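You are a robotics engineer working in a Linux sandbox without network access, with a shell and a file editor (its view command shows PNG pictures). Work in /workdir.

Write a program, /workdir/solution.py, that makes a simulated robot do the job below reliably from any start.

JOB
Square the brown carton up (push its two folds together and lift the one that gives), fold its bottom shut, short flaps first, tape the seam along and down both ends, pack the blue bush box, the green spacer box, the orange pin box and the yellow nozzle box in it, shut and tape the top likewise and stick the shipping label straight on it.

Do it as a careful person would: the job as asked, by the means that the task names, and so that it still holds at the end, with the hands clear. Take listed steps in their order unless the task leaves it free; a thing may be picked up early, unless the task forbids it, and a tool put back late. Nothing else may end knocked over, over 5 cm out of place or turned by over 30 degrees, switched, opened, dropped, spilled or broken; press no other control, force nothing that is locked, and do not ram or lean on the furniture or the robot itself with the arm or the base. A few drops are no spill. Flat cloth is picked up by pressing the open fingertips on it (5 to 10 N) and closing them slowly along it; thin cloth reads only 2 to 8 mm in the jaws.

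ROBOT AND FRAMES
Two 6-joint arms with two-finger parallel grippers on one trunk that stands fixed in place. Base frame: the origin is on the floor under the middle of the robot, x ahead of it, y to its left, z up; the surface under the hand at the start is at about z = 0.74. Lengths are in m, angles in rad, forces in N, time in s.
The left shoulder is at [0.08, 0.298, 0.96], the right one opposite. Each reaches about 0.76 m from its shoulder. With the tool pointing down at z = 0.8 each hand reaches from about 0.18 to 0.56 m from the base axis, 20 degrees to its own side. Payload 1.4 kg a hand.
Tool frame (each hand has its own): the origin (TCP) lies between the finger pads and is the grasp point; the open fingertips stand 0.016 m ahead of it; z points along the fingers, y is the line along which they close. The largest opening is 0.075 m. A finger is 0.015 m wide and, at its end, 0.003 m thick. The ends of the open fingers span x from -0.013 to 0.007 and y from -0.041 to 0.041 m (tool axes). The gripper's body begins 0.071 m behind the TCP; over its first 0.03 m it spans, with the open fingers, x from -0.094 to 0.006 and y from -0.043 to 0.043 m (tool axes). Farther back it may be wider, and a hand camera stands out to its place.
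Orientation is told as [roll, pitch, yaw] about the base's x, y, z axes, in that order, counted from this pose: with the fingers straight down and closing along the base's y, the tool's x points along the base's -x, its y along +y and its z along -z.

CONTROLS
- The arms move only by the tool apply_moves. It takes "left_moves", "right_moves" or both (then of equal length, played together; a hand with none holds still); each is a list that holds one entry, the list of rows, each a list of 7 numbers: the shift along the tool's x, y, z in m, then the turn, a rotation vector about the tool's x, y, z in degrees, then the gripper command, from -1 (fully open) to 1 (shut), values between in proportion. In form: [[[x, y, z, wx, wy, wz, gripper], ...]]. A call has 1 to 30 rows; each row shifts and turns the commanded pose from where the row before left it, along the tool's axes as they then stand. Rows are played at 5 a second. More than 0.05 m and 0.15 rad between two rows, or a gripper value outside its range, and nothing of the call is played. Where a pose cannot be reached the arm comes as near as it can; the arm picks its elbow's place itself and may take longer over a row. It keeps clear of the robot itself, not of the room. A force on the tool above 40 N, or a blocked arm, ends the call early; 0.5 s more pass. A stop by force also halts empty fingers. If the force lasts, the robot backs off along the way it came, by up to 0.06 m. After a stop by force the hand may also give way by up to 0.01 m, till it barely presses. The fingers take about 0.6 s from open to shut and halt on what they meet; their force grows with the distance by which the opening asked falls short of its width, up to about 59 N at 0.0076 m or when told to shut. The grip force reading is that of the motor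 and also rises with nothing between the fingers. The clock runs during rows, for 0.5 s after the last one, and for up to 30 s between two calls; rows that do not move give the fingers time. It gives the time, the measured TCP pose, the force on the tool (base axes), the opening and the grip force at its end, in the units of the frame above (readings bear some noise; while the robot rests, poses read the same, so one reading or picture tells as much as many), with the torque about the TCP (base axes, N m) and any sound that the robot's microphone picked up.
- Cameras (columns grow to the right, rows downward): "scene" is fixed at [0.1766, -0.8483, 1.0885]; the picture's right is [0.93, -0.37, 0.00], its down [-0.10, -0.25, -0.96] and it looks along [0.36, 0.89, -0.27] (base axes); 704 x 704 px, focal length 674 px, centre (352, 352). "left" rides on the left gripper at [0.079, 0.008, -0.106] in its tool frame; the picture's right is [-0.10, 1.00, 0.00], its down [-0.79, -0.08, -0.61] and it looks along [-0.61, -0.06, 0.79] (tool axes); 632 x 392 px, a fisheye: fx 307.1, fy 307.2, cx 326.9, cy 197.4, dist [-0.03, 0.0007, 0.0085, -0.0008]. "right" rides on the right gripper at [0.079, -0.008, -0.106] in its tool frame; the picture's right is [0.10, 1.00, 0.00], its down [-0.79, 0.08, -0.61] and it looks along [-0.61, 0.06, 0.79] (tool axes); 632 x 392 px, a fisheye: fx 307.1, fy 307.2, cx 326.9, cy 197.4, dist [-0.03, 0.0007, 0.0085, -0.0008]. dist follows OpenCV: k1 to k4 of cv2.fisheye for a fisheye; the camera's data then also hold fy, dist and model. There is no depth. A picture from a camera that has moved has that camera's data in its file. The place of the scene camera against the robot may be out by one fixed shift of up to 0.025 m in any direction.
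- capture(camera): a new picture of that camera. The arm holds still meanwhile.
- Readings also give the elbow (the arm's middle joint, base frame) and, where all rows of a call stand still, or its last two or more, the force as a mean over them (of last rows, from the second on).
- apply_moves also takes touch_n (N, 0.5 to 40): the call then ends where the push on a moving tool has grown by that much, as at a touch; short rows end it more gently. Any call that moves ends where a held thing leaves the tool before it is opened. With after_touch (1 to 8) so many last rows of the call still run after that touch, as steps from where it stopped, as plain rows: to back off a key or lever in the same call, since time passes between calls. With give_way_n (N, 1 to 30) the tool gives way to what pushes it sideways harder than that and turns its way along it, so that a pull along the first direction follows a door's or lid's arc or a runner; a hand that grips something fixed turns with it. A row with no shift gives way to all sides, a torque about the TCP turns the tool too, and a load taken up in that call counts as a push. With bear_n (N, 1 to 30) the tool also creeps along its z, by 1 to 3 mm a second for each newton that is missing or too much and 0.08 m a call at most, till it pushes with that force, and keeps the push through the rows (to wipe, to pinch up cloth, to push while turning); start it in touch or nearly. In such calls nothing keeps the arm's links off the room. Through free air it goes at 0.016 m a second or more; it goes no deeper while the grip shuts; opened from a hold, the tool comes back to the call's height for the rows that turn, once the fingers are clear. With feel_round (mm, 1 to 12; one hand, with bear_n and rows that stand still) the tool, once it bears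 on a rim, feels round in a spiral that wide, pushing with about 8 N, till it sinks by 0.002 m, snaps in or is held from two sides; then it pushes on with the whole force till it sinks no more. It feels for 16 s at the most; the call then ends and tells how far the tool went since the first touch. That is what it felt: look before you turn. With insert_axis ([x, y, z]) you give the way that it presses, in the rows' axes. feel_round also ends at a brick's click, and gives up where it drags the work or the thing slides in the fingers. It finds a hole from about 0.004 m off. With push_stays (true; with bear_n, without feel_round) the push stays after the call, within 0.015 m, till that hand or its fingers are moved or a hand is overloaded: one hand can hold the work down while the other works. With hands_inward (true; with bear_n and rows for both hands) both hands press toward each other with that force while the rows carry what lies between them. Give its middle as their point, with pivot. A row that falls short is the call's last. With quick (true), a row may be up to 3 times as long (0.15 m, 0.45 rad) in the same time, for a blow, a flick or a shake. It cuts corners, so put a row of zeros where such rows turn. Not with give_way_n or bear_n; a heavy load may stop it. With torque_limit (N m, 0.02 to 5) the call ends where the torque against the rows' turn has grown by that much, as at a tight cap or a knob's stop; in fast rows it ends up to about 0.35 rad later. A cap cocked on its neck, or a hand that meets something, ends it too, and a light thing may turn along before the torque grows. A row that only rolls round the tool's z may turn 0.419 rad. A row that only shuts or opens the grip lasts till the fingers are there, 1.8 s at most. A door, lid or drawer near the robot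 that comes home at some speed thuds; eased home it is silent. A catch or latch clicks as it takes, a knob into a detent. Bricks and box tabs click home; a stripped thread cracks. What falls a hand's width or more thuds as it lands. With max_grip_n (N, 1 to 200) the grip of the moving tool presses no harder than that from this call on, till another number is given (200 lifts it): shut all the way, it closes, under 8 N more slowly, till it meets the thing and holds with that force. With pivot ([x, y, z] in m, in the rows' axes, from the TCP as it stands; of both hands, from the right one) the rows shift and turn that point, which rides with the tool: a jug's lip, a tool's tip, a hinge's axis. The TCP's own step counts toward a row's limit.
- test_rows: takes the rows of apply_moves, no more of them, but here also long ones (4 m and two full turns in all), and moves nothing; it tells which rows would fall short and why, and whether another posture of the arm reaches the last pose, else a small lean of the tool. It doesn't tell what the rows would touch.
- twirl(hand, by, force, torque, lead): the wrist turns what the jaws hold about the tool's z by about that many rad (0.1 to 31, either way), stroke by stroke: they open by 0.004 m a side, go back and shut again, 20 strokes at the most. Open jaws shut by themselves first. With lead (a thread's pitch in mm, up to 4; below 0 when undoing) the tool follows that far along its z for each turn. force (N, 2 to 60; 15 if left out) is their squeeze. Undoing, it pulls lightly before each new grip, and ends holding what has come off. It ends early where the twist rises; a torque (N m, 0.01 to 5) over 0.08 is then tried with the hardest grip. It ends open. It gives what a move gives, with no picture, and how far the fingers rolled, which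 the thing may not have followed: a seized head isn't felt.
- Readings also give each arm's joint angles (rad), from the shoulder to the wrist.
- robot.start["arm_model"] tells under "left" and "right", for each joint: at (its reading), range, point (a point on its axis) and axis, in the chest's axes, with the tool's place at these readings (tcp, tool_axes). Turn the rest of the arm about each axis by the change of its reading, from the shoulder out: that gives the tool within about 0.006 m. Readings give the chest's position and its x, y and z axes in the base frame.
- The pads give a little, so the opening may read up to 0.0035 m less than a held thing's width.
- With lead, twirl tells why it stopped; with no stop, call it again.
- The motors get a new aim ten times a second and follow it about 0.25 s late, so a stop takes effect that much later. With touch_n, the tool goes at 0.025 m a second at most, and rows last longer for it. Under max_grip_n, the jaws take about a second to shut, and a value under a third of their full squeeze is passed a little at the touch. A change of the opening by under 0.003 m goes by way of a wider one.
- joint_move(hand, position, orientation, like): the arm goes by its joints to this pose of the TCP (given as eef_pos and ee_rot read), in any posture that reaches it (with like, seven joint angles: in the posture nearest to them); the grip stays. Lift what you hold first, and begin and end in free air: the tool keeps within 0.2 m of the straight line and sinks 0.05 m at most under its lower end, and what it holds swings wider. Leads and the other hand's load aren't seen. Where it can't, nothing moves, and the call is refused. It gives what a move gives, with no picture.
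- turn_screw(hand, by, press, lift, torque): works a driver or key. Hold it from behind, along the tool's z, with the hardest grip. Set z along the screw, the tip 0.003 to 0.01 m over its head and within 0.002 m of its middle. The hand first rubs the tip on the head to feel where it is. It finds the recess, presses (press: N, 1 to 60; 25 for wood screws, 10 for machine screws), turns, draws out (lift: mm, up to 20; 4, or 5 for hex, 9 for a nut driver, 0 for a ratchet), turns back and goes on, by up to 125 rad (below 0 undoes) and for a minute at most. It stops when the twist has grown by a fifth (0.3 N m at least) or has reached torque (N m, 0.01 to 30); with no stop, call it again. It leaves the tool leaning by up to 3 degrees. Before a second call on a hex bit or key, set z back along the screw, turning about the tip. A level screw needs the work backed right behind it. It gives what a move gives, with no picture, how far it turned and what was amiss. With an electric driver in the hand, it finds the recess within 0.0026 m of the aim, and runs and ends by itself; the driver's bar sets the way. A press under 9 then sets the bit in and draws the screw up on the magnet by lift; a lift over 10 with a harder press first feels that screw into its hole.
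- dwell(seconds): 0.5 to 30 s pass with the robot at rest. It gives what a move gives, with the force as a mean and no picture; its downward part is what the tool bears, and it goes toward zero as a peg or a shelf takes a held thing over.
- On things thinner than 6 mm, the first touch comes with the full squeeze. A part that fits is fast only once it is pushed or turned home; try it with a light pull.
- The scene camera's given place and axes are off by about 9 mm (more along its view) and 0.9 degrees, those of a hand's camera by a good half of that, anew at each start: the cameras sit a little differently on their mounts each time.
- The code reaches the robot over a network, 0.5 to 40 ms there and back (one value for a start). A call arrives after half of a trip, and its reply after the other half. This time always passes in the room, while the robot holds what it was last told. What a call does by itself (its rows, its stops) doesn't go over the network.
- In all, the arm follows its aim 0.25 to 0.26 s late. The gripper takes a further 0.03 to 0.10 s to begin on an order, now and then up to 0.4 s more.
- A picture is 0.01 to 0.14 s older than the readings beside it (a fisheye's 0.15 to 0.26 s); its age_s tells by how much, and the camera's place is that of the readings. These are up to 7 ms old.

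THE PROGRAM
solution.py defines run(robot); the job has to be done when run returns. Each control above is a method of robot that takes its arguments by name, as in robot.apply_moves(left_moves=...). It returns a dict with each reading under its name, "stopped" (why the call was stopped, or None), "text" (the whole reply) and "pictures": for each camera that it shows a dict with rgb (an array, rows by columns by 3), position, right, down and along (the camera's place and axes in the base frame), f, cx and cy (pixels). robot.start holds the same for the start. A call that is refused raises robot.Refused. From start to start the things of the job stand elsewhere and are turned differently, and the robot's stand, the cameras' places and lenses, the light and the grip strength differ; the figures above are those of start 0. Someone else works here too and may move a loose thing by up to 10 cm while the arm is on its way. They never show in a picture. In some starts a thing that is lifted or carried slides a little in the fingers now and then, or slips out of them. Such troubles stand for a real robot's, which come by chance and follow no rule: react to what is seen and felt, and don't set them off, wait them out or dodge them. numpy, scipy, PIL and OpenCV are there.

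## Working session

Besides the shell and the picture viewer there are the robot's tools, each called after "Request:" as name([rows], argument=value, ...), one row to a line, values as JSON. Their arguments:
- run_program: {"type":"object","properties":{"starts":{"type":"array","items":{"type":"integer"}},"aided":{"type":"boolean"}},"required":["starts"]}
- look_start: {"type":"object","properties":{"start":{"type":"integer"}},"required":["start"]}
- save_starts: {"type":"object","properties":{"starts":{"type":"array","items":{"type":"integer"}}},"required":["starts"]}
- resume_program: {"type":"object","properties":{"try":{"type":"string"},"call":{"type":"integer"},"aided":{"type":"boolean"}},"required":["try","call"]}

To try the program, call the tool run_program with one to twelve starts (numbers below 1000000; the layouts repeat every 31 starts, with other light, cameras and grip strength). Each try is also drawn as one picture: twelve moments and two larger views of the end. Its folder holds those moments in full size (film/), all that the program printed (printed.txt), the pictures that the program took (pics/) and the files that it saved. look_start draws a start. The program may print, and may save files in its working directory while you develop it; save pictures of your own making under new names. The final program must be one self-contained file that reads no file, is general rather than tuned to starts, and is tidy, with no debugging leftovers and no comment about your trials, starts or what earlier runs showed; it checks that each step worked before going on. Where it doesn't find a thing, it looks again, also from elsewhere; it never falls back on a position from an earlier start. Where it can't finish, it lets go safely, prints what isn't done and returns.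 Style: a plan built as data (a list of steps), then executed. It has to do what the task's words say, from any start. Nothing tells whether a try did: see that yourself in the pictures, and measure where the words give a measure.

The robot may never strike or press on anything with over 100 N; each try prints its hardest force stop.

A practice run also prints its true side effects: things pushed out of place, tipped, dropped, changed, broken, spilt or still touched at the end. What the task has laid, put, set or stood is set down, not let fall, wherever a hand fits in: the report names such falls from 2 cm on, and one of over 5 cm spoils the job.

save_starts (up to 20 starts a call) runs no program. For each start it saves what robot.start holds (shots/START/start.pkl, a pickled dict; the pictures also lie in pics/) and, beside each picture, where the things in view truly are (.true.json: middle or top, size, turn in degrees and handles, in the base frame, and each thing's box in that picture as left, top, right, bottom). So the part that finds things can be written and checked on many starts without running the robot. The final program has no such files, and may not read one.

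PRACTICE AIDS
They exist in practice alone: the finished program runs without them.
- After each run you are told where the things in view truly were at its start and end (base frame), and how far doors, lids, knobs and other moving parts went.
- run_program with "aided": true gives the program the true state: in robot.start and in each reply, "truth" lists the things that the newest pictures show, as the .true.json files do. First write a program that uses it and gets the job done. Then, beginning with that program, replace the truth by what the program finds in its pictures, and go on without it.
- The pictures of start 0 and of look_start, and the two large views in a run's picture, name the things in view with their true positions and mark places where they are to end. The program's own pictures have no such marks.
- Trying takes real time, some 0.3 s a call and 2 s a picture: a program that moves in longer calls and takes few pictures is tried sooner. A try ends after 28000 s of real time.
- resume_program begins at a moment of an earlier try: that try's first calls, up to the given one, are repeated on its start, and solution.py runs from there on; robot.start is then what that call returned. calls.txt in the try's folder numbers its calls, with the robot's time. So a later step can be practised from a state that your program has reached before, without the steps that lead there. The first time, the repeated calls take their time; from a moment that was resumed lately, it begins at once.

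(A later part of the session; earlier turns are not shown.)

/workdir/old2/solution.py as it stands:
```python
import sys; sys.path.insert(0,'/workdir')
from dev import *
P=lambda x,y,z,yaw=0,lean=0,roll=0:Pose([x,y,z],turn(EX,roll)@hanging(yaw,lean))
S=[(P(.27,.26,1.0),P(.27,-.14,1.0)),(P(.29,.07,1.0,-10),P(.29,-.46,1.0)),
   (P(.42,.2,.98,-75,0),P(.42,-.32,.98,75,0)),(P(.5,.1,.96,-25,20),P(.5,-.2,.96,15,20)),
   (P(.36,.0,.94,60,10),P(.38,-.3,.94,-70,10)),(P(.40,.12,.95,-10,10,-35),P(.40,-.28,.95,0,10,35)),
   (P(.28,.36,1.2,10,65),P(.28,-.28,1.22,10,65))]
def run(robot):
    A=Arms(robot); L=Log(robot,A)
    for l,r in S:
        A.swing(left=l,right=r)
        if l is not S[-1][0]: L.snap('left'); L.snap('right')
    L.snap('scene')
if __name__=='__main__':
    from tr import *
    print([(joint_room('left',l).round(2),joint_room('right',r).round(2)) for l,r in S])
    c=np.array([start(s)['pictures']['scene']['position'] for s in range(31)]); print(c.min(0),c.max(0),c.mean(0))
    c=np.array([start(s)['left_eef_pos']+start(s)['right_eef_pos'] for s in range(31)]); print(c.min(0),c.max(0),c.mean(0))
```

```bash
cd /workdir && ls && wc -l src/*.py && ls -d runs/* tries/* 2>/dev/null | tail -12; cat lg.sh v.sh build.sh h.py
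```

```text
__pycache__
anch.pk
b1.py
b2.py
b3.py
b4.py
b5.py
b6.py
b7.py
benches.pk
build.sh
camerr.pk
dev.py
e.py
ed.py
g.py
h.py
k1.py
lay.png
lay.py
lay2.py
layouts.pk
lf.sh
lg.sh
m1.png
m2.png
matches.pk
mont.py
o1.txt
o2.txt
old
old2
p1.py
p2.py
p3.py
p4.py
p5.py
p6.py
p7.py
parked.pk
pics
rows.pk
runs
s1.py
s2.py
s3.py
s4.py
shots
sim.py
solution.py
src
start0
t.py
t3.py
t4.py
t5.py
tr.py
v.sh
z.png
   349 src/a_motion.py
   102 src/b_camera.py
   226 src/c_fit.py
   134 src/d_things.py
    70 src/e_poses.py
   175 src/f_bench.py
   185 src/g_job.py
   107 src/h_boxes.py
   283 src/i_carton.py
   140 src/j_flaps.py
   191 src/k_tape.py
    46 src/l_pack.py
   169 src/m_label.py
    36 src/z_plan.py
  2213 total
runs/078_start17
runs/078_start21
runs/078_start22
runs/078_start3
runs/078_start4
runs/079_start21
runs/080_start35
runs/080_start37
runs/080_start46
runs/080_start52
runs/080_start53
runs/080_start55
#!/bin/bash
# lg.sh [from] [to] : compact log of latest run (RUN= prefix)
d=$(ls -d /workdir/runs/* | tail -1); [ -n "$RUN" ] && d=$(ls -d /workdir/runs/$RUN*|head -1)
awk -v a=${1:-0} -v b=${2:-9999} '/^#/{n=substr($1,2)+0} n>=a && n<=b' $d/log.txt | grep -v " left$\| right$\| scene$" | grep -v "${SKIP:-XXXX}" | sed -E 's/ t[0-9]+ [a-z_]+:[0-9]+>/ /; s/\.0([], ])/\1/g; s/, / /g; s/ c\[[-0-9 ]*\] t90//; s/w0 //g; s/ [a-z]bf=90//g; s/ [a-z_]*:([0-9]+) / :\1 /' | cut -c1-${W:-170}
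#!/bin/bash
# v.sh cols width crop glob... (latest run)
d=$(ls -d /workdir/runs/* | tail -1); [ -n "$RUN" ] && d=$(ls -d /workdir/runs/$RUN*); cd $d
rm -f /workdir/m.png; c=$1; w=$2; crop=$3; shift 3; fs=""
for g in "$@"; do for f in $g; do if [[ $f == *scene* && $crop != - ]]; then fs="$fs $f@$crop"; else fs="$fs $f"; fi; done; done
python3 /workdir/mont.py $c $w $fs
#!/bin/bash
cd /workdir; cat src/*.py > final.py; python3 -m py_compile final.py && cp final.py solution.py; wc solution.py
import sys; sys.path.insert(0,'/workdir')
from dev import *
def run(robot): harness(robot)
```

```bash
cd /workdir && cat src/i_carton.py
```

```text
OPEN, SHUT = (0, 0, 0, 0), (90, 90, 90, 90)
# How the carton rests: its turn, the height of its middle and the angles of its two sets of flaps.
ON_ITS_SIDE = (np.column_stack([EY, -EZ, -EX]), HALF_SHORT - 0.001, OPEN, OPEN)
CROSSWISE = (turn(EZ, -90), HALF_TUBE, OPEN, OPEN)
BOTTOM_UP = (np.eye(3), HALF_TUBE, SHUT, OPEN)
ON_ITS_END = (turn(EY, 90), HALF_LONG, SHUT, OPEN)
UPRIGHT = (np.eye(3), HALF_SHUT, OPEN, SHUT)


def first_good(rated, enough):
    """Of (rating, choice) pairs the first that is rated well enough, else the best."""
    best = (-np.inf, None)
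    for pair in rated:
        best = pair if pair[0] > best[0] else best
        if best[0] >= enough:
            break
    return best


def best_of(hand, choices, track, obstacles=(), gap=0.0, enough=0.03):
    """The margin and the first choice whose track leaves the hand enough of it, else the one that leaves most."""
    best = (-np.inf, None)
    for choice in choices:
        room, poses = np.inf, track(choice)
        for pose in poses[-1:] + poses[:-1]:
            room = min(room, margin(hand, pose, gap, obstacles))
            if room <= best[0]:
                break
        else:
            best = (room, choice)
        if best[0] >= enough:
            break
    return best


def look_round(job, target, step_back, free=HANDS):
    """Pictures from all cameras, after the free hands have stepped back so many times."""
    for h in free * (step_back > 0):
        job.go_and_see(h, target, 0.36, elsewhere=step_back > 1)
    return job.sight.look(*HANDS, "scene")


def find_flat(job):
    bench = job.bench
    for step_back in range(3):
        shape = job.spot("flat", look_round(job, bench.flat.p, step_back), None if step_back else bench.flat)
        if shape and shape.agreement > 0.6 and np.all(shape.doubt < (0.003, 0.003, 1)):
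            bench.flat, bench.carton = shape.place, flat_block(shape.place)
            return
    raise Failed("the flat carton is not to be seen")


def fit_carton(job, views, guess, *form, **spreads):
    """The carton's shape in the views; tries further guesses where the first one does not fit."""
    guesses = [(0, 0, 0)] + [(r * cos(a), r * sin(a), 0) for r in (0.045, 0.09) for a in range(0, 360, 60)]
    best = None
    for change in guesses[:1] + [(0, 0, 20), (0, 0, -20)] + guesses[1:]:
        shape = carton_shape(vec(*guess.p[:2], guess.yaw) + change, *form, **spreads)
        job.sight.fit(views, [shape], (40, 20, 10, 5, 3))
        if best is None or shape.agreement > best.agreement:
            best = shape
        if best.agreement > 0.7:
            break
    return best if best.agreement > 0.5 else None


def locate_carton(job, guess, form, step_back=0, free=HANDS, views=None, **spreads):
    """The shape of the carton, taken to be in the given form; None where nothing like it is seen."""
    for step_back in range(step_back, 3):
        if step_back or not views:
            views = look_round(job, vec(*guess.p[:2], TABLE + form[1] + 0.02), step_back, free)
        shape = fit_carton(job, views, guess, *form, **spreads)
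        if shape and np.all(shape.doubt[:3] < (0.003, 0.003, 1.5)):
            job.bench.carton = block_round(shape)
            return shape
    return None


def find_carton(job, upper=None, **looking):
    """Find the standing carton and the angles of its upper flaps, which are expected as last seen or as given."""
    bench = job.bench
    lower, height = (SHUT, HALF_SHUT) if bench.bottom_down else (OPEN, HALF_TUBE)
    upper = bench.flaps if upper is None else upper
    spread = 5 if upper is SHUT else np.where(np.abs(upper) < 12, 5, 20)
    shape = locate_carton(job, bench.standing, (np.eye(3), height, upper, lower), flap_spread=spread, **looking)
    if not shape:
        raise Failed("the carton does not stand as it should")
    bench.standing, bench.shear, bench.flaps = shape.place.moved((height + HINGE) * EZ), shape.values[3], shape.values[4:8]


def find_resting(job, guess, form, **looking):
    return locate_carton(job, guess, form, shear=6 * (form[2] == OPEN), shear_spread=20 if form[2] == OPEN else 5, **looking)


def slide_flat(job):
    """With a fingertip of each hand on it, slide the flat carton to where both can reach its folds."""
    arms, bench = job.arms, job.bench
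    goal = flat_of(bench.squaring)

    def on_flat(hand, place, lean, z=0.01):
        point = place @ vec(-0.02, 0.12 * SIDE[hand], z)
        return fingertip(point, place.R @ hanging(bearing(hand, goal.p) - goal.toward(bench.flat, 0.5).yaw, lean))

    for _ in range(5):
        start = bench.flat
        if np.all(np.less(start.apart(goal), (0.02, 0.09))):
            return
        leans = {h: best_of(h, range(10, 61, 10), lambda lean: [on_flat(h, p, lean, 0.05) for p in (start, goal)],
                            bench.fixtures())[1] for h in HANDS}
        job.travel_both({h: on_flat(h, start, leans[h], 0.07) for h in HANDS}, 0.0)
        find_flat(job)
        if start.apart(bench.flat)[0] < 0.02:
            way = [bench.flat.toward(goal, share) for share in np.linspace(0, 1, 6)]
            arms.play([{h: on_flat(h, way[0], leans[h]) for h in HANDS}]
                      + [{h: loaded(h, on_flat(h, place, leans[h], 0.007), -4 * EZ) for h in HANDS} for place in way[:1] + way]
                      + [{h: on_flat(h, goal, leans[h], z) for h in HANDS} for z in (0.01, 0.09)], speed=0.09)
            bench.flat = goal
            find_flat(job)
    raise Failed("the flat carton does not slide to its place")


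def squeezing(tube, angle, force, off=-0.004, up=0.0, **pace):
    """The leg in which both hands push the folds together with the walls at `angle`."""
    along = tube.R @ turn(EX, -0.42 * angle) @ EY
    leg = {h: loaded(h, cradle(h, tube, angle, off, up), -SIDE[h] * force * along) for h in HANDS}
    return {**leg, **{h + "_gap": cradle_gap(h, angle) for h in HANDS}, **pace}


def pop_open(job, force):
    """Push the folds together and lift the one that gives; where it does not, lay the carton down again."""
    arms = job.arms
    leg = partial(squeezing, tube_of(job.bench.flat))
    stopped = arms.play([leg(0, 0, 0.007, -0.004), leg(0, 0, up=-0.004, rows=3), leg(0, 6, up=-0.003, rows=2),
                         leg(4, 11, rows=2), leg(7, force, rows=3), leg(14, force - 1, rows=3), leg(22, force - 3, rows=3),
                         leg(32, force - 6, -0.002, rows=4), leg(43, 9, 0), leg(55, 6, 0)], speed=0.08)
    span = np.linalg.norm(arms.pose("left") @ TIP - arms.pose("right") @ (TIP - arms.width("right") / 2 * EY))
    if not stopped and span < 0.385 and sum(arms.lag(h, arms.aim(h)) for h in HANDS) > 0.014:
        return True
    arms.play([leg(32, 0, 0.004), leg(14, 0, 0), leg(0, 0, 0.004, 0.003), leg(0, 0, 0.01, 0.06)], speed=0.08)
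    return False


def raise_walls(job, tube):
    """Bring the walls upright, and the carton along to where the left hand has room to clamp it; returns that place."""
    def room(place):
        middle = place.moved(0.11 * EZ)
        return best_of("left", (30, 45, 60), lambda pitch: [clamp("left", middle, HALF_LONG + 0.025, pitch, 62)], obstacles)[0]

    obstacles = job.bench.obstacles("carton")
    places = [tube @ Pose(-shift * EY) for shift in np.linspace(0, 0.06, 5)]
    goal = first_good(((room(place), place) for place in places), 0.012)[1]
    legs = [squeezing(*stage, 0.002) for stage in ((tube, 68, 4), (tube, 80, 3), (goal, 84, 3), (goal, 88, 2))]
    away = [{"left": cradle("left", goal, 90, off, up)} for off, up in ((0.006, 0.01), (0.012, 0.06), (0.05, 0.14))]
    job.arms.play(legs + away, speed=0.1)
    job.bench.carton = Block(goal, (-HALF_TUBE, HALF_TUBE, -HALF_LONG, HALF_LONG, 0, 2 * HALF_SHORT))
    return goal


def fold_past_square(job, tube):
    """Fold the opened carton well past square, so that it springs back no further than that; returns its shape."""
    job.travel("left", resting("left"))
    over = [{"right": loaded("right", cradle("right", tube, angle), -3 * EZ)} for angle in (100, 112, 124, 132)]
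    back = [{"right": cradle("right", tube, *way)} for way in ((120,), (105,), (90,), (78, 0.008, 0.01), (70, 0.02, 0.06))]
    job.arms.play(over + [{**over[-1], "rows": 20}] + back, speed=0.1)
    return find_resting(job, tube, ON_ITS_SIDE, step_back=1)


def square_again(job, shape):
    """Fold the lying carton past square once more."""
    angle = 90 - shape.values[3]
    tube = shape.place @ Pose(HALF_SHORT * cos(angle) * EY)
    job.travel("right", cradle("right", tube, angle, 0.02, 0.05), cradle_gap("right", angle))
    job.arms.go("right", cradle("right", tube, angle, 0.004), *(cradle("right", tube, a) for a in np.linspace(angle, 90, 3)), speed=0.08)
    return fold_past_square(job, tube)


def square_up(job):
    bench = job.bench
    for force in (18, 20, 23, 26):
        slide_flat(job)
        job.travel_both({h: cradle(h, tube_of(bench.flat), 0, 0.007, 0.05) for h in HANDS}, CRADLE_GAP)
        planned = bench.flat
        find_flat(job)
        if planned.apart(bench.flat)[0] < 0.02 and pop_open(job, force):
            if fold_past_square(job, raise_walls(job, tube_of(bench.flat))):
                bench.flat = None
                return
        find_flat(job)
    raise Failed("the carton does not open")


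def rolling(shape, start, end, obstacles):
    """The margin left and the hands' poses as they close in on the carton, roll it a quarter turn and leave it."""
    corners = start.inv() @ shape.build(shape.values)
    half = HALF_LONG if np.ptp(corners[:, 1]) > HALF_LONG + HALF_SHORT else HALF_SHORT
    way = [(start, 0, 0.022), (start, 0, 0)]
    for share in np.linspace(0, 1, 7):
        place = start.toward(end, share)
        place.p[2] = TABLE + 0.018 - np.min(corners @ turn(EY, 90 * share)[2])
        way.append((place, 90 * share, 0))
    way += [(end, 90, 0), (end, 90, 0.022)]

    def track(hand, style):
        slant, pitch, share = style
        return [clamp(hand, place, half + off, pitch - share * rolled, slant) for place, rolled, off in way]

    best = {h: best_of(h, CLAMP_STYLES[h], partial(track, h), obstacles, CLAMP_GAPS[h], 0.015) for h in HANDS}
    return min(room for room, _ in best.values()), (end, {h: track(h, best[h][1]) for h in HANDS})


def roll(arms, tracks, force):
    """Clamp the carton, closing in further by what the hands found missing, and lead them along their tracks."""
    def across(leg):
        return leg["right"] @ TIP - leg["left"] @ TIP

    def clamping(leg, deeper=0.0, **pace):
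        inward = {h: SIDE[h] * unit(across(leg)) for h in HANDS}
        return {**{h: loaded(h, leg[h].moved(deeper * inward[h]), force * inward[h]) for h in HANDS}, **pace}

    free = [dict(zip(tracks, poses)) for poses in zip(*tracks.values())]
    arms.play([free[1], clamping(free[1], rows=3)], speed=0.1)
    missing = np.linalg.norm(across(free[1])) - np.linalg.norm(across({h: arms.pose(h) for h in HANDS}))
    held = partial(clamping, deeper=np.clip(missing / 2, 0, 0.008))
    if arms.play([held(free[1], rows=2), *map(held, free[2:-2]), held(free[-2], speed=0.04), *free[-2:]], speed=0.1, spin=25):
        apart = 0.025 * unit(arms.pose("left").p - arms.pose("right").p)
        arms.play([{h: arms.pose(h).moved(SIDE[h] * apart) for h in HANDS}], speed=0.03)


def landing_places(bench, goal):
    nearest = min(0, max(bench.edge + 0.1 - goal.p[0], -0.04))
    return [goal.moved(vec(x, y, 0)).turned(EZ, yaw) for x in (0, nearest) for y in (0, -0.035, -0.07) for yaw in (0, 10, -10)]


def tip_over(job, before, after, grip, goal):
    """Roll the carton a quarter turn away, about the left hand's fingertips, and set it down near the goal.

    `grip` is where the hands clamp it, from its middle. Returns its shape."""
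    bench = job.bench
    obstacles, shape = bench.obstacles("carton"), find_resting(job, bench.carton.pose, before)

    def gripped(shape):
        return shape.place @ Pose(grip + vec(0, -grip[2] * sin(shape.values[3]) * (before is ON_ITS_SIDE), before[1]))

    for attempt in range(6):
        if shape and before is ON_ITS_SIDE and shape.values[3] > 14:
            shape = square_again(job, shape)
        if not shape:
            break
        start = gripped(shape)
        ends = (place @ Pose(turn(EY, 90) @ grip + after[1] * EZ) for place in landing_places(bench, goal))
        end, tracks = first_good((rolling(shape, start, end, obstacles) for end in ends), 0.011)[1]
        job.travel_both({h: tracks[h][0] for h in HANDS}, CLAMP_GAPS)
        shape = find_resting(job, shape.place, before)
        if shape and np.all(np.less(start.apart(gripped(shape)), (0.01, 0.05))):
            roll(job.arms, {h: [gripped(shape) @ start.inv() @ pose if i < 3 else pose for i, pose in enumerate(tracks[h])]
                            for h in HANDS}, min(8 + attempt, 11))
            place = end @ Pose(-turn(EY, 90) @ grip - after[1] * EZ)
            bench.carton = block_round(carton_shape((*place.p[:2], place.yaw), *after))
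            views = look_round(job, end.p, 1)
            fits = [fit_carton(job, views, place, *form, shear_spread=20) for form in (after, before)]
            turned = bool(fits[0]) and (not fits[1] or fits[0].agreement > fits[1].agreement)
            shape = find_resting(job, place, after if turned else before, views=views)
            if shape and turned:
                return shape
    raise Failed("the carton cannot be turned")


def stand_bottom_up(job):
    bench = job.bench
    goal = placed(bench.work.p[0] + 0.01, (bench.carton.pose.p[1] + bench.work.p[1]) / 2, -12)
    shape = tip_over(job, ON_ITS_SIDE, CROSSWISE, 0.02 * EZ, goal)
    bench.stand(shape.place.turned(EZ, -90).moved((HALF_TUBE + HINGE) * EZ), OPEN)


def turn_over(job):
    """Roll the carton onto its far end, and on from there onto its taped bottom."""
    bench, (x, y, _) = job.bench, job.bench.work.p
    tip_over(job, BOTTOM_UP, ON_ITS_END, 0.005 * EZ, placed(x + 0.025, y, -22))
    shape = tip_over(job, ON_ITS_END, UPRIGHT, -0.025 * EX, placed(x, y, -25))
    bench.bottom_down = True
    bench.stand(shape.place.moved((HALF_SHUT + HINGE) * EZ), OPEN)
```

```bash
cd /workdir && cat src/a_motion.py src/e_poses.py
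```

```text
from contextlib import suppress
from functools import lru_cache, partial
from itertools import islice, product

import cv2
import numpy as np
from scipy import ndimage
from scipy.optimize import least_squares
from scipy.spatial.transform import Rotation

HANDS = ("left", "right")
SIDE = {"left": 1.0, "right": -1.0}
TABLE = 0.74
EX, EY, EZ = np.eye(3)
DOWN = np.diag([-1.0, 1.0, -1.0])
OPENING = 0.075
WRIST = np.array([-0.044, 0.0, -0.1663])
UPPER_ARM, FOREARM, WRIST_LINK, BEND = 0.264, 0.2522, 0.074, 0.24
JOINT_RANGE = np.array([[-2.58, 2.58], [-1.536, 2.059], [0.035, 3.054],
                        [-1.536, 1.536], [0.035, 3.107], [-2.059, 2.059]])
STIFFNESS = np.array([325.0, 320.0, 320.0, 13.5, 13.5, 11.0])
TIP = np.array([0.0, 0.0, 0.016])
CAMERA = np.array([0.079, 0.0, -0.106])


class Failed(Exception):
    """A step could not be done."""


def vec(*values):
    return np.array(values, float)


def unit(v):
    v = np.asarray(v, float)
    return v / np.linalg.norm(v)


def turn(axis, degrees):
    return cv2.Rodrigues(unit(axis) * np.radians(degrees))[0]


def sin(degrees):
    return np.sin(np.radians(degrees))


def cos(degrees):
    return np.cos(np.radians(degrees))


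def rotvec(matrix):
    return Rotation.from_matrix(matrix).as_rotvec()


def wrap(degrees, period=360.0):
    return (degrees + period / 2) % period - period / 2


class Pose:
    """A rigid placement; `a @ b` chains placements or maps points."""

    def __init__(self, p=(0, 0, 0), R=None):
        self.p = np.array(p, float)
        self.R = np.eye(3) if R is None else np.array(R, float)

    def __matmul__(self, other):
        if isinstance(other, Pose):
            return Pose(self.p + self.R @ other.p, self.R @ other.R)
        return np.asarray(other, float) @ self.R.T + self.p

    def inv(self):
        return Pose(-self.R.T @ self.p, self.R.T)

    def moved(self, shift):
        return Pose(self.p + shift, self.R)

    def ahead(self, distance):
        return self.moved(self.R[:, 2] * distance)

    def turned(self, axis, degrees, about=None):
        about = self.p if about is None else np.asarray(about, float)
        R = turn(axis, degrees)
        return Pose(about + R @ (self.p - about), R @ self.R)

    def toward(self, other, share):
        step = Rotation.from_rotvec(share * rotvec(self.R.T @ other.R)).as_matrix()
        return Pose(self.p + share * (other.p - self.p), self.R @ step)

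    def apart(self, other):
        return np.linalg.norm(other.p - self.p), np.linalg.norm(rotvec(self.R.T @ other.R))

    @property
    def yaw(self):
        return np.degrees(np.arctan2(self.R[1, 0], self.R[0, 0]))


def tool_axes(along, closing):
    """Tool orientation with the fingers pointing `along` and tool y near `closing`."""
    z = unit(along)
    y = unit(np.asarray(closing, float) - z * np.dot(closing, z))
    return np.column_stack([np.cross(y, z), y, z])


def hanging(yaw=0.0, lean=0.0):
    """Fingers down, tips leaning ahead by `lean`, the whole turned by `yaw`."""
    return turn(EZ, yaw) @ turn(EY, -lean) @ DOWN


def shoulder(hand):
    return vec(0.06, 0.3 * SIDE[hand], 0.96)


def bearing(hand, point):
    d = np.asarray(point)[:2] - shoulder(hand)[:2]
    return np.degrees(np.arctan2(d[1], d[0]))


def arm_posture(hand, pose):
    """Joint angles, room left to the nearest joint end (rad) and the arm's joint points."""
    wrist = pose @ WRIST
    d = wrist - shoulder(hand)
    azimuth = np.arctan2(d[1], d[0])
    out = vec(np.cos(azimuth), np.sin(azimuth), 0)
    across = vec(-out[1], out[0], 0)
    z = pose.R[:, 2]
    swing = np.arcsin(np.clip(z @ across, -1, 1))
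    pitch = np.arctan2(z[2], z @ out)
    link = out * np.cos(pitch) + EZ * np.sin(pitch)
    normal = np.cross(across, link)
    roll = np.arctan2(np.cross(normal, pose.R[:, 0]) @ z, normal @ pose.R[:, 0])
    root = shoulder(hand) + 0.02 * out
    end = wrist - WRIST_LINK * link
    r, h = (end - root) @ out, (end - root)[2]
    cosine = (r * r + h * h - UPPER_ARM ** 2 - FOREARM ** 2) / (2 * UPPER_ARM * FOREARM)
    elbow = np.arccos(np.clip(cosine, -1, 1))
    rise = np.arctan2(h, r) + np.arctan2(FOREARM * np.sin(elbow), UPPER_ARM + FOREARM * np.cos(elbow))
    q = vec(-SIDE[hand] * azimuth, np.pi / 2 - rise, elbow + BEND, rise - elbow - pitch - BEND,
            np.pi / 2 + SIDE[hand] * swing, -SIDE[hand] * roll)
    room = min(np.min(q - JOINT_RANGE[:, 0]), np.min(JOINT_RANGE[:, 1] - q), 2.0 * (0.985 - cosine))
    joints = [root, root + UPPER_ARM * (out * np.cos(rise) + EZ * np.sin(rise)), end, wrist]
    return q, room, joints


def arm_pose(hand, q):
    """The tool pose at the given joint angles."""
    lean = np.degrees(np.pi - q[1] - q[2] - q[3])
    R = hanging(np.degrees(-SIDE[hand] * q[0]), lean)
    out = turn(EZ, np.degrees(-SIDE[hand] * q[0])) @ EX
    wrist = shoulder(hand) + 0.02 * out + WRIST_LINK * R[:, 2]
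    for length, rise in ((UPPER_ARM, np.pi / 2 - q[1]), (FOREARM, np.pi / 2 - q[1] - q[2] + BEND)):
        wrist += length * (out * np.cos(rise) + EZ * np.sin(rise))
    R = R @ turn(EX, -SIDE[hand] * np.degrees(q[4] - np.pi / 2)) @ turn(EZ, -SIDE[hand] * np.degrees(q[5]))
    return Pose(wrist - R @ WRIST, R)


def joint_room(hand, pose):
    return arm_posture(hand, pose)[1]


def first_in_reach(hand, poses, room):
    """The first pose that leaves the joints so much room, else the one that leaves most."""
    return max(poses, key=lambda pose: min(joint_room(hand, pose), room))


def twists(hand, q):
    """How the tool shifts and turns with each joint."""
    pose = arm_pose(hand, q)
    others = [arm_pose(hand, q + step) for step in 1e-5 * np.eye(6)]
    return np.array([np.r_[other.p - pose.p, rotvec(other.R @ pose.R.T)] for other in others]) / 1e-5


def reachable_angles(hand, pose, offsets=0.0):
    """Joint readings for the pose, turned as little as need be about the fingertips."""
    q = arm_posture(hand, pose)[0]
    low, high = JOINT_RANGE[:, 0] + vec(0.02, 0.02, 0.51, 0.02, 0.02, 0.02), JOINT_RANGE[:, 1] - 0.02
    if np.all((q - offsets > low) & (q - offsets < high)):
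        return q - offsets

    def misses(angles):
        other = arm_pose(hand, angles + offsets)
        return np.r_[other @ TIP - pose @ TIP, 0.03 * rotvec(pose.R.T @ other.R)]

    return least_squares(misses, np.clip(q - offsets, low + 0.01, high - 0.01), bounds=(low, high), max_nfev=15).x


def loaded(hand, pose, force, at=None, moment=(0, 0, 0)):
    """The pose to command so that the soft arm stands at `pose` while it exerts a force at a point."""
    q = reachable_angles(hand, pose)
    lever = (pose @ TIP if at is None else at) - pose.p
    return arm_pose(hand, q + twists(hand, q) @ np.r_[force, np.cross(lever, force) + moment] / STIFFNESS)


def fingertip(point, axes, across=0.0):
    """The tool pose that puts the fingers' end, `across` off their middle, on a point."""
    return Pose(point - axes @ (TIP + across * EY), axes)


def chain(start, end, count):
    return np.linspace(start, end, count)


@lru_cache(maxsize=64)
def gripper_balls(gap):
    """Balls (x, y, z, radius in tool axes) that fill the gripper and its camera."""
    balls = [chain((-0.044, 0, -0.10, 0.031), (-0.044, 0, -0.166, 0.033), 4),
             chain((-0.01, 0, -0.135, 0.008), (0.07, 0, -0.128, 0.008), 6), [(0.09, 0, -0.118, 0.017)]]
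    balls += [chain((-0.08, y, -0.071, 0.015), (-0.008, y, -0.071, 0.015), 4) for y in (-0.03, 0, 0.03)]
    for side in (-1, 1):
        for x, z, r in ((-0.002, 0.013, 0.003), (-0.007, 0.004, 0.004), (0.001, 0.004, 0.004), (-0.012, -0.008, 0.005),
                        (0, -0.008, 0.006), (-0.025, -0.023, 0.007), (-0.003, -0.024, 0.009), (-0.005, -0.043, 0.012),
                        (-0.04, -0.04, 0.01), (-0.065, -0.05, 0.008), (-0.086, -0.055, 0.008)):
            balls.append([(x, side * (gap / 2 + r), z, r)])
    return np.vstack(balls)


def carried(pose, balls):
    return np.c_[pose @ balls[:, :3], balls[:, 3]]


def arm_balls(hand, pose, gap):
    """Balls (base frame) that fill the whole arm."""
    root, elbow, end, wrist = arm_posture(hand, pose)[2]
    motor = unit(np.cross(wrist - end, np.cross(EZ, root - shoulder(hand))))
    bend = unit(np.cross(end - elbow, np.cross(EZ, root - shoulder(hand))))
    links = ((wrist, end, 0.036, 3), (wrist + 0.04 * motor, wrist + 0.07 * motor, 0.034, 2),
             (end, elbow + 0.06 * bend, 0.036, 8), (elbow, root, 0.042, 7))
    return np.vstack([carried(pose, gripper_balls(gap))] + [chain((*a, r), (*b, r), n) for a, b, r, n in links])


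def ball_gap(some, others):
    return np.min(np.linalg.norm(some[:, None, :3] - others[:, :3], axis=2) - some[:, None, 3] - others[:, 3])


def body_gap(hand, pose, balls):
    """How far balls that ride with the tool keep from the shoulders and their own upper arm."""
    root, elbow, *_ = arm_posture(hand, pose)[2]
    body = [chain((*root, 0.06), (*elbow, 0.05), 6), chain((0.05, -0.3, 0.94, 0.08), (0.05, 0.3, 0.94, 0.08), 2)]
    return ball_gap(carried(pose, balls), np.vstack(body))


class Arms:
    """Turns true tool poses into the rows that the robot plays, allowing for the joints' offsets."""

    def __init__(self, robot):
        self.robot = robot
        self.last = robot.start
        self.offsets = {h: np.zeros(6) for h in HANDS}
        self.sent = {h: self.reading(h) for h in HANDS}
        self.gap = {h: self.width(h) for h in HANDS}
        self.heard = ""

    def reading(self, hand):
        R = Rotation.from_euler("xyz", self.last[hand + "_ee_rot"]).as_matrix()
        return Pose(self.last[hand + "_eef_pos"], R @ DOWN)

    def corrected(self, hand, pose):
        return arm_pose(hand, arm_posture(hand, pose)[0] + self.offsets[hand])

    def pose(self, hand):
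        return self.corrected(hand, self.reading(hand))

    def aim(self, hand):
        return self.corrected(hand, self.sent[hand])

    def width(self, hand):
        return self.last[hand + "_gripper_width"]

    def force(self, hand):
        return np.array(self.last.get(hand + "_mean force", self.last[hand + "_contact_force"]))

    def play(self, legs, speed=0.2, spin=40.0, **options):
        """Each leg names a pose and/or a gap ("left_gap") per hand, and may set speed, spin or rows.

        Returns why the move ended early, or None."""
        hands = [h for h in HANDS if any(h in leg or h + "_gap" in leg for leg in legs)]
        at, gap = {h: self.aim(h) for h in hands}, dict(self.gap)
        track = []
        for leg in legs:
            count = leg.get("rows", 1)
            for h in hands:
                far, angle = at[h].apart(leg.get(h, at[h]))
                count = max(count, far / min(0.046, leg.get("speed", speed) / 5),
                            angle / min(0.14, np.radians(leg.get("spin", spin)) / 5))
                gap[h] = leg.get(h + "_gap", gap[h])
            for share in np.linspace(0, 1, int(np.ceil(count - 1e-6)) + 1)[1:]:
                poses = {h: arm_pose(h, reachable_angles(h, at[h].toward(leg.get(h, at[h]), share), self.offsets[h]))
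                         for h in hands}
                before = track[-1][0] if track else self.sent
                parts = 1 + int(max(np.max(before[h].apart(poses[h]) / vec(0.0495, 0.149)) for h in hands))
                track += [({h: before[h].toward(poses[h], (i + 1) / parts) for h in hands}, dict(gap))
                          for i in range(parts)]
            at = {h: leg.get(h, at[h]) for h in hands}
        self.heard = ""
        for first in range(0, len(track), 30):
            rows, sent = {h: [] for h in hands}, dict(self.sent)
            for poses, gaps in track[first:first + 30]:
                for h in hands:
                    step = sent[h].inv() @ poses[h]
                    grip = float(np.clip(1 - 2 * gaps[h] / OPENING, -1, 1))
                    rows[h].append([*step.p.tolist(), *np.degrees(rotvec(step.R)).tolist(), grip])
                    sent[h], self.gap[h] = poses[h], gaps[h]
            self.last = self.robot.apply_moves(**{h + "_moves": [rows[h]] for h in hands}, **options)
            self.sent = sent
            self.heard += " ".join(line for line in self.last["text"].splitlines() if "heard" in line)
            if self.last["stopped"] or "out of reach" in self.last["text"]:
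                self.sent.update({h: self.reading(h) for h in hands})
                return self.last["stopped"] or "out of reach"
        return None

    def go(self, hand, *poses, gap=None, **options):
        legs = [{hand: pose} for pose in poses]
        if gap is not None:
            legs[0][hand + "_gap"] = gap
        return self.play(legs, **options)

    def lag(self, hand, pose):
        return np.linalg.norm(self.pose(hand) @ TIP - pose @ TIP)

    def follow(self, legs, force=9.0, **options):
        """Play the legs one by one, each time aiming further by what the arms gave way, up to about `force`."""
        most = force * vec(0.5, 0.6, 0.4, 0.24, 0.18, 0.1) / STIFFNESS
        for leg in legs:
            further = {}
            for h in set(HANDS) & set(leg):
                give = arm_posture(h, self.aim(h))[0] - arm_posture(h, self.pose(h))[0]
                give[3] += np.sum((give - np.clip(give, -most, most))[1:3])
                further[h] = arm_pose(h, reachable_angles(h, leg[h]) + np.clip(0.9 * give, -most, most))
            trouble = self.play([{**leg, **further}], **options)
            if trouble or any(self.lag(h, leg[h]) > 0.025 for h in further):
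                return trouble or "held up"
        return None

    def bear(self, hand, pose, force):
        """Press with a force on a surface that lies about where the pose has the fingertips."""
        self.go(hand, pose, loaded(hand, pose, 0.6 * force), speed=0.08)
        met = pose.moved(unit(force) * (unit(force) @ (self.pose(hand) @ TIP - pose @ TIP)))
        self.go(hand, loaded(hand, met, force), speed=0.08)
        return met

    def swing(self, *goals, **options):
        """Free move through the given legs along straight lines in joint space."""
        at, legs = {h: arm_posture(h, self.aim(h))[0] for h in HANDS}, []
        for goal in goals:
            ends = {h: reachable_angles(h, goal[h]) for h in HANDS if h in goal}
            count = 1 + int(max(np.abs(q - at[h]).max() for h, q in ends.items()) / 0.1)
            legs += [{**goal, **{h: arm_pose(h, at[h] + (q - at[h]) * (i + 1) / count) for h, q in ends.items()}}
                     for i in range(count)]
            at.update(ends)
        return self.play(legs, speed=0.3, spin=42.0, **options)


CRADLE_GAP = 0.014
CLAMP_GAPS = {"left": 0.0, "right": 0.06}
# Slant, pitch and the share of the carton's roll that the hand follows. Under about 50 degrees of slant the
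# slippery finger touches in place of its pad.
CLAMP_STYLES = {"left": [(62, pitch, share) for share in (0, 0.25, 0.5, -0.25) for pitch in (30, 45, 60, 15, 75, 0)],
                "right": list(product((62, 70), (70, 80, 60, 90, 50, 100, 40, 30), (1,)))}


def cradle_gap(hand, angle):
    return CRADLE_GAP if angle < 30 else {"left": 0.002, "right": 0.032}[hand]


def cradle(hand, tube, angle=0.0, off=0.0, up=0.0):
    """The slightly open fingers round a fold of the lying carton, whose end walls stand at `angle`.

    With the inner finger resting on the flat carton, the outer one's tip is level with the fold's hinge,
    where a push opens it best. `tube` is the middle of the wall on the table."""
    if hand == "left":
        tilt = np.interp(angle, (0, 4, 22, 45), (18, 26, 40, 32))
        tip = vec(0, LONG / 2 + 0.006 * (angle >= 30), 0.003)
    else:
        tilt, depth = np.interp(angle, (0, 4, 30), (17, 25, 38)), np.interp(angle, (22, 60, 90), (0, 0.004, 0.012))
        slope, beyond = max(angle, 90 - tilt), np.interp(angle, (22, 45), (0, BOARD))
        fold = vec(0, -LONG / 2, BOARD) + turn(EX, -max(angle, 2)) @ vec(0, -SHORT, -beyond)
        tip = fold + vec(0, depth * cos(slope) / sin(slope), -depth)
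    axes = turn(EX, -SIDE[hand] * tilt) @ hanging(0, 3 + 14 * sin(min(angle, 90)) * (hand == "right"))
    return tube @ fingertip(tip + vec(0, SIDE[hand] * off, up), axes, SIDE[hand] * cradle_gap(hand, angle) / 2)


def clamp(hand, middle, half, pitch, slant):
    """The fingertips' edge on a wall `half` beside `middle`, turned by `pitch` about the line between the hands."""
    inward, ahead = -SIDE[hand] * EY, vec(sin(pitch), 0, -cos(pitch))
    axes = tool_axes(sin(slant) * inward + cos(slant) * ahead, np.cross(ahead, inward))
    return middle @ fingertip(-half * inward - 0.007 * axes[:, 0], axes)


def watching(hand, target, place):
    """The pose at `place` from which the hand's camera sees the target clear of the fingers, and how poorly."""
    def rated(lean, tilt):
        pose = Pose(place, turn(EZ, out) @ turn(EY, -tilt) @ hanging(aside, lean))
        x, y, along = pose.inv() @ target - CAMERA
        return pose, abs(0.34 + np.arctan2(x, along)) + 0.5 * np.arctan2(y, along) ** 2 + 0.004 * tilt

    out = bearing(hand, place)
    aside = np.clip(wrap(np.degrees(np.arctan2(*(target - place)[1::-1])) - out), -88, 88)
    choices = sorted((rated(lean, tilt) for lean in range(-20, 80, 5) for tilt in (0, 15, 30, 45)), key=lambda choice: choice[1])
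    return next((choice for choice in choices if joint_room(hand, choice[0]) > 0.12), (choices[0][0], np.inf))


def box_grips(size, ways):
    """For each (lean, roll, skew, shift) and either end: its cost, the pose that takes a box and how it then sits."""
    grips = []
    for (lean, roll, skew, shift), end in product(ways, (0, 180)):
        tip = vec(shift + 0.01 * sin(lean), 0, max(0.013, size[2] - 0.02) + 0.006 * sin(lean) ** 2)
        take = fingertip(tip + 0.01 * abs(sin(roll)) * EZ, turn(EZ, skew) @ turn(EX, roll) @ hanging(0, lean))
        cost = abs(lean - 30) / 20 + (roll / 12) ** 2 + (skew / 15) ** 2 + (shift / 0.015) ** 2
        grips.append((cost, placed(0, 0, end, 0) @ take, fingertip(tip, hanging(0, lean))))
    return sorted(grips, key=lambda grip: grip[0])


PACKING_WAYS = tuple(product((22, 32, 40, 47), (0, -10, 10, -18, 18), (0, -18, 18), (0, 0.012)))
ANY_WAYS = tuple(product((-10, 5, 22, 35, 45, 52, 57), (0, -10, 10, -20, 20), (0, -20, 20), (0, 0.012, -0.014, -0.026)))


def backed_off(pose, distance):
    """The pose drawn back and up within the plane between the fingers."""
    up = unit(EZ - pose.R[:, 1] * pose.R[2, 1])
    return pose.moved(distance * unit(up - pose.R[:, 2]))
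```

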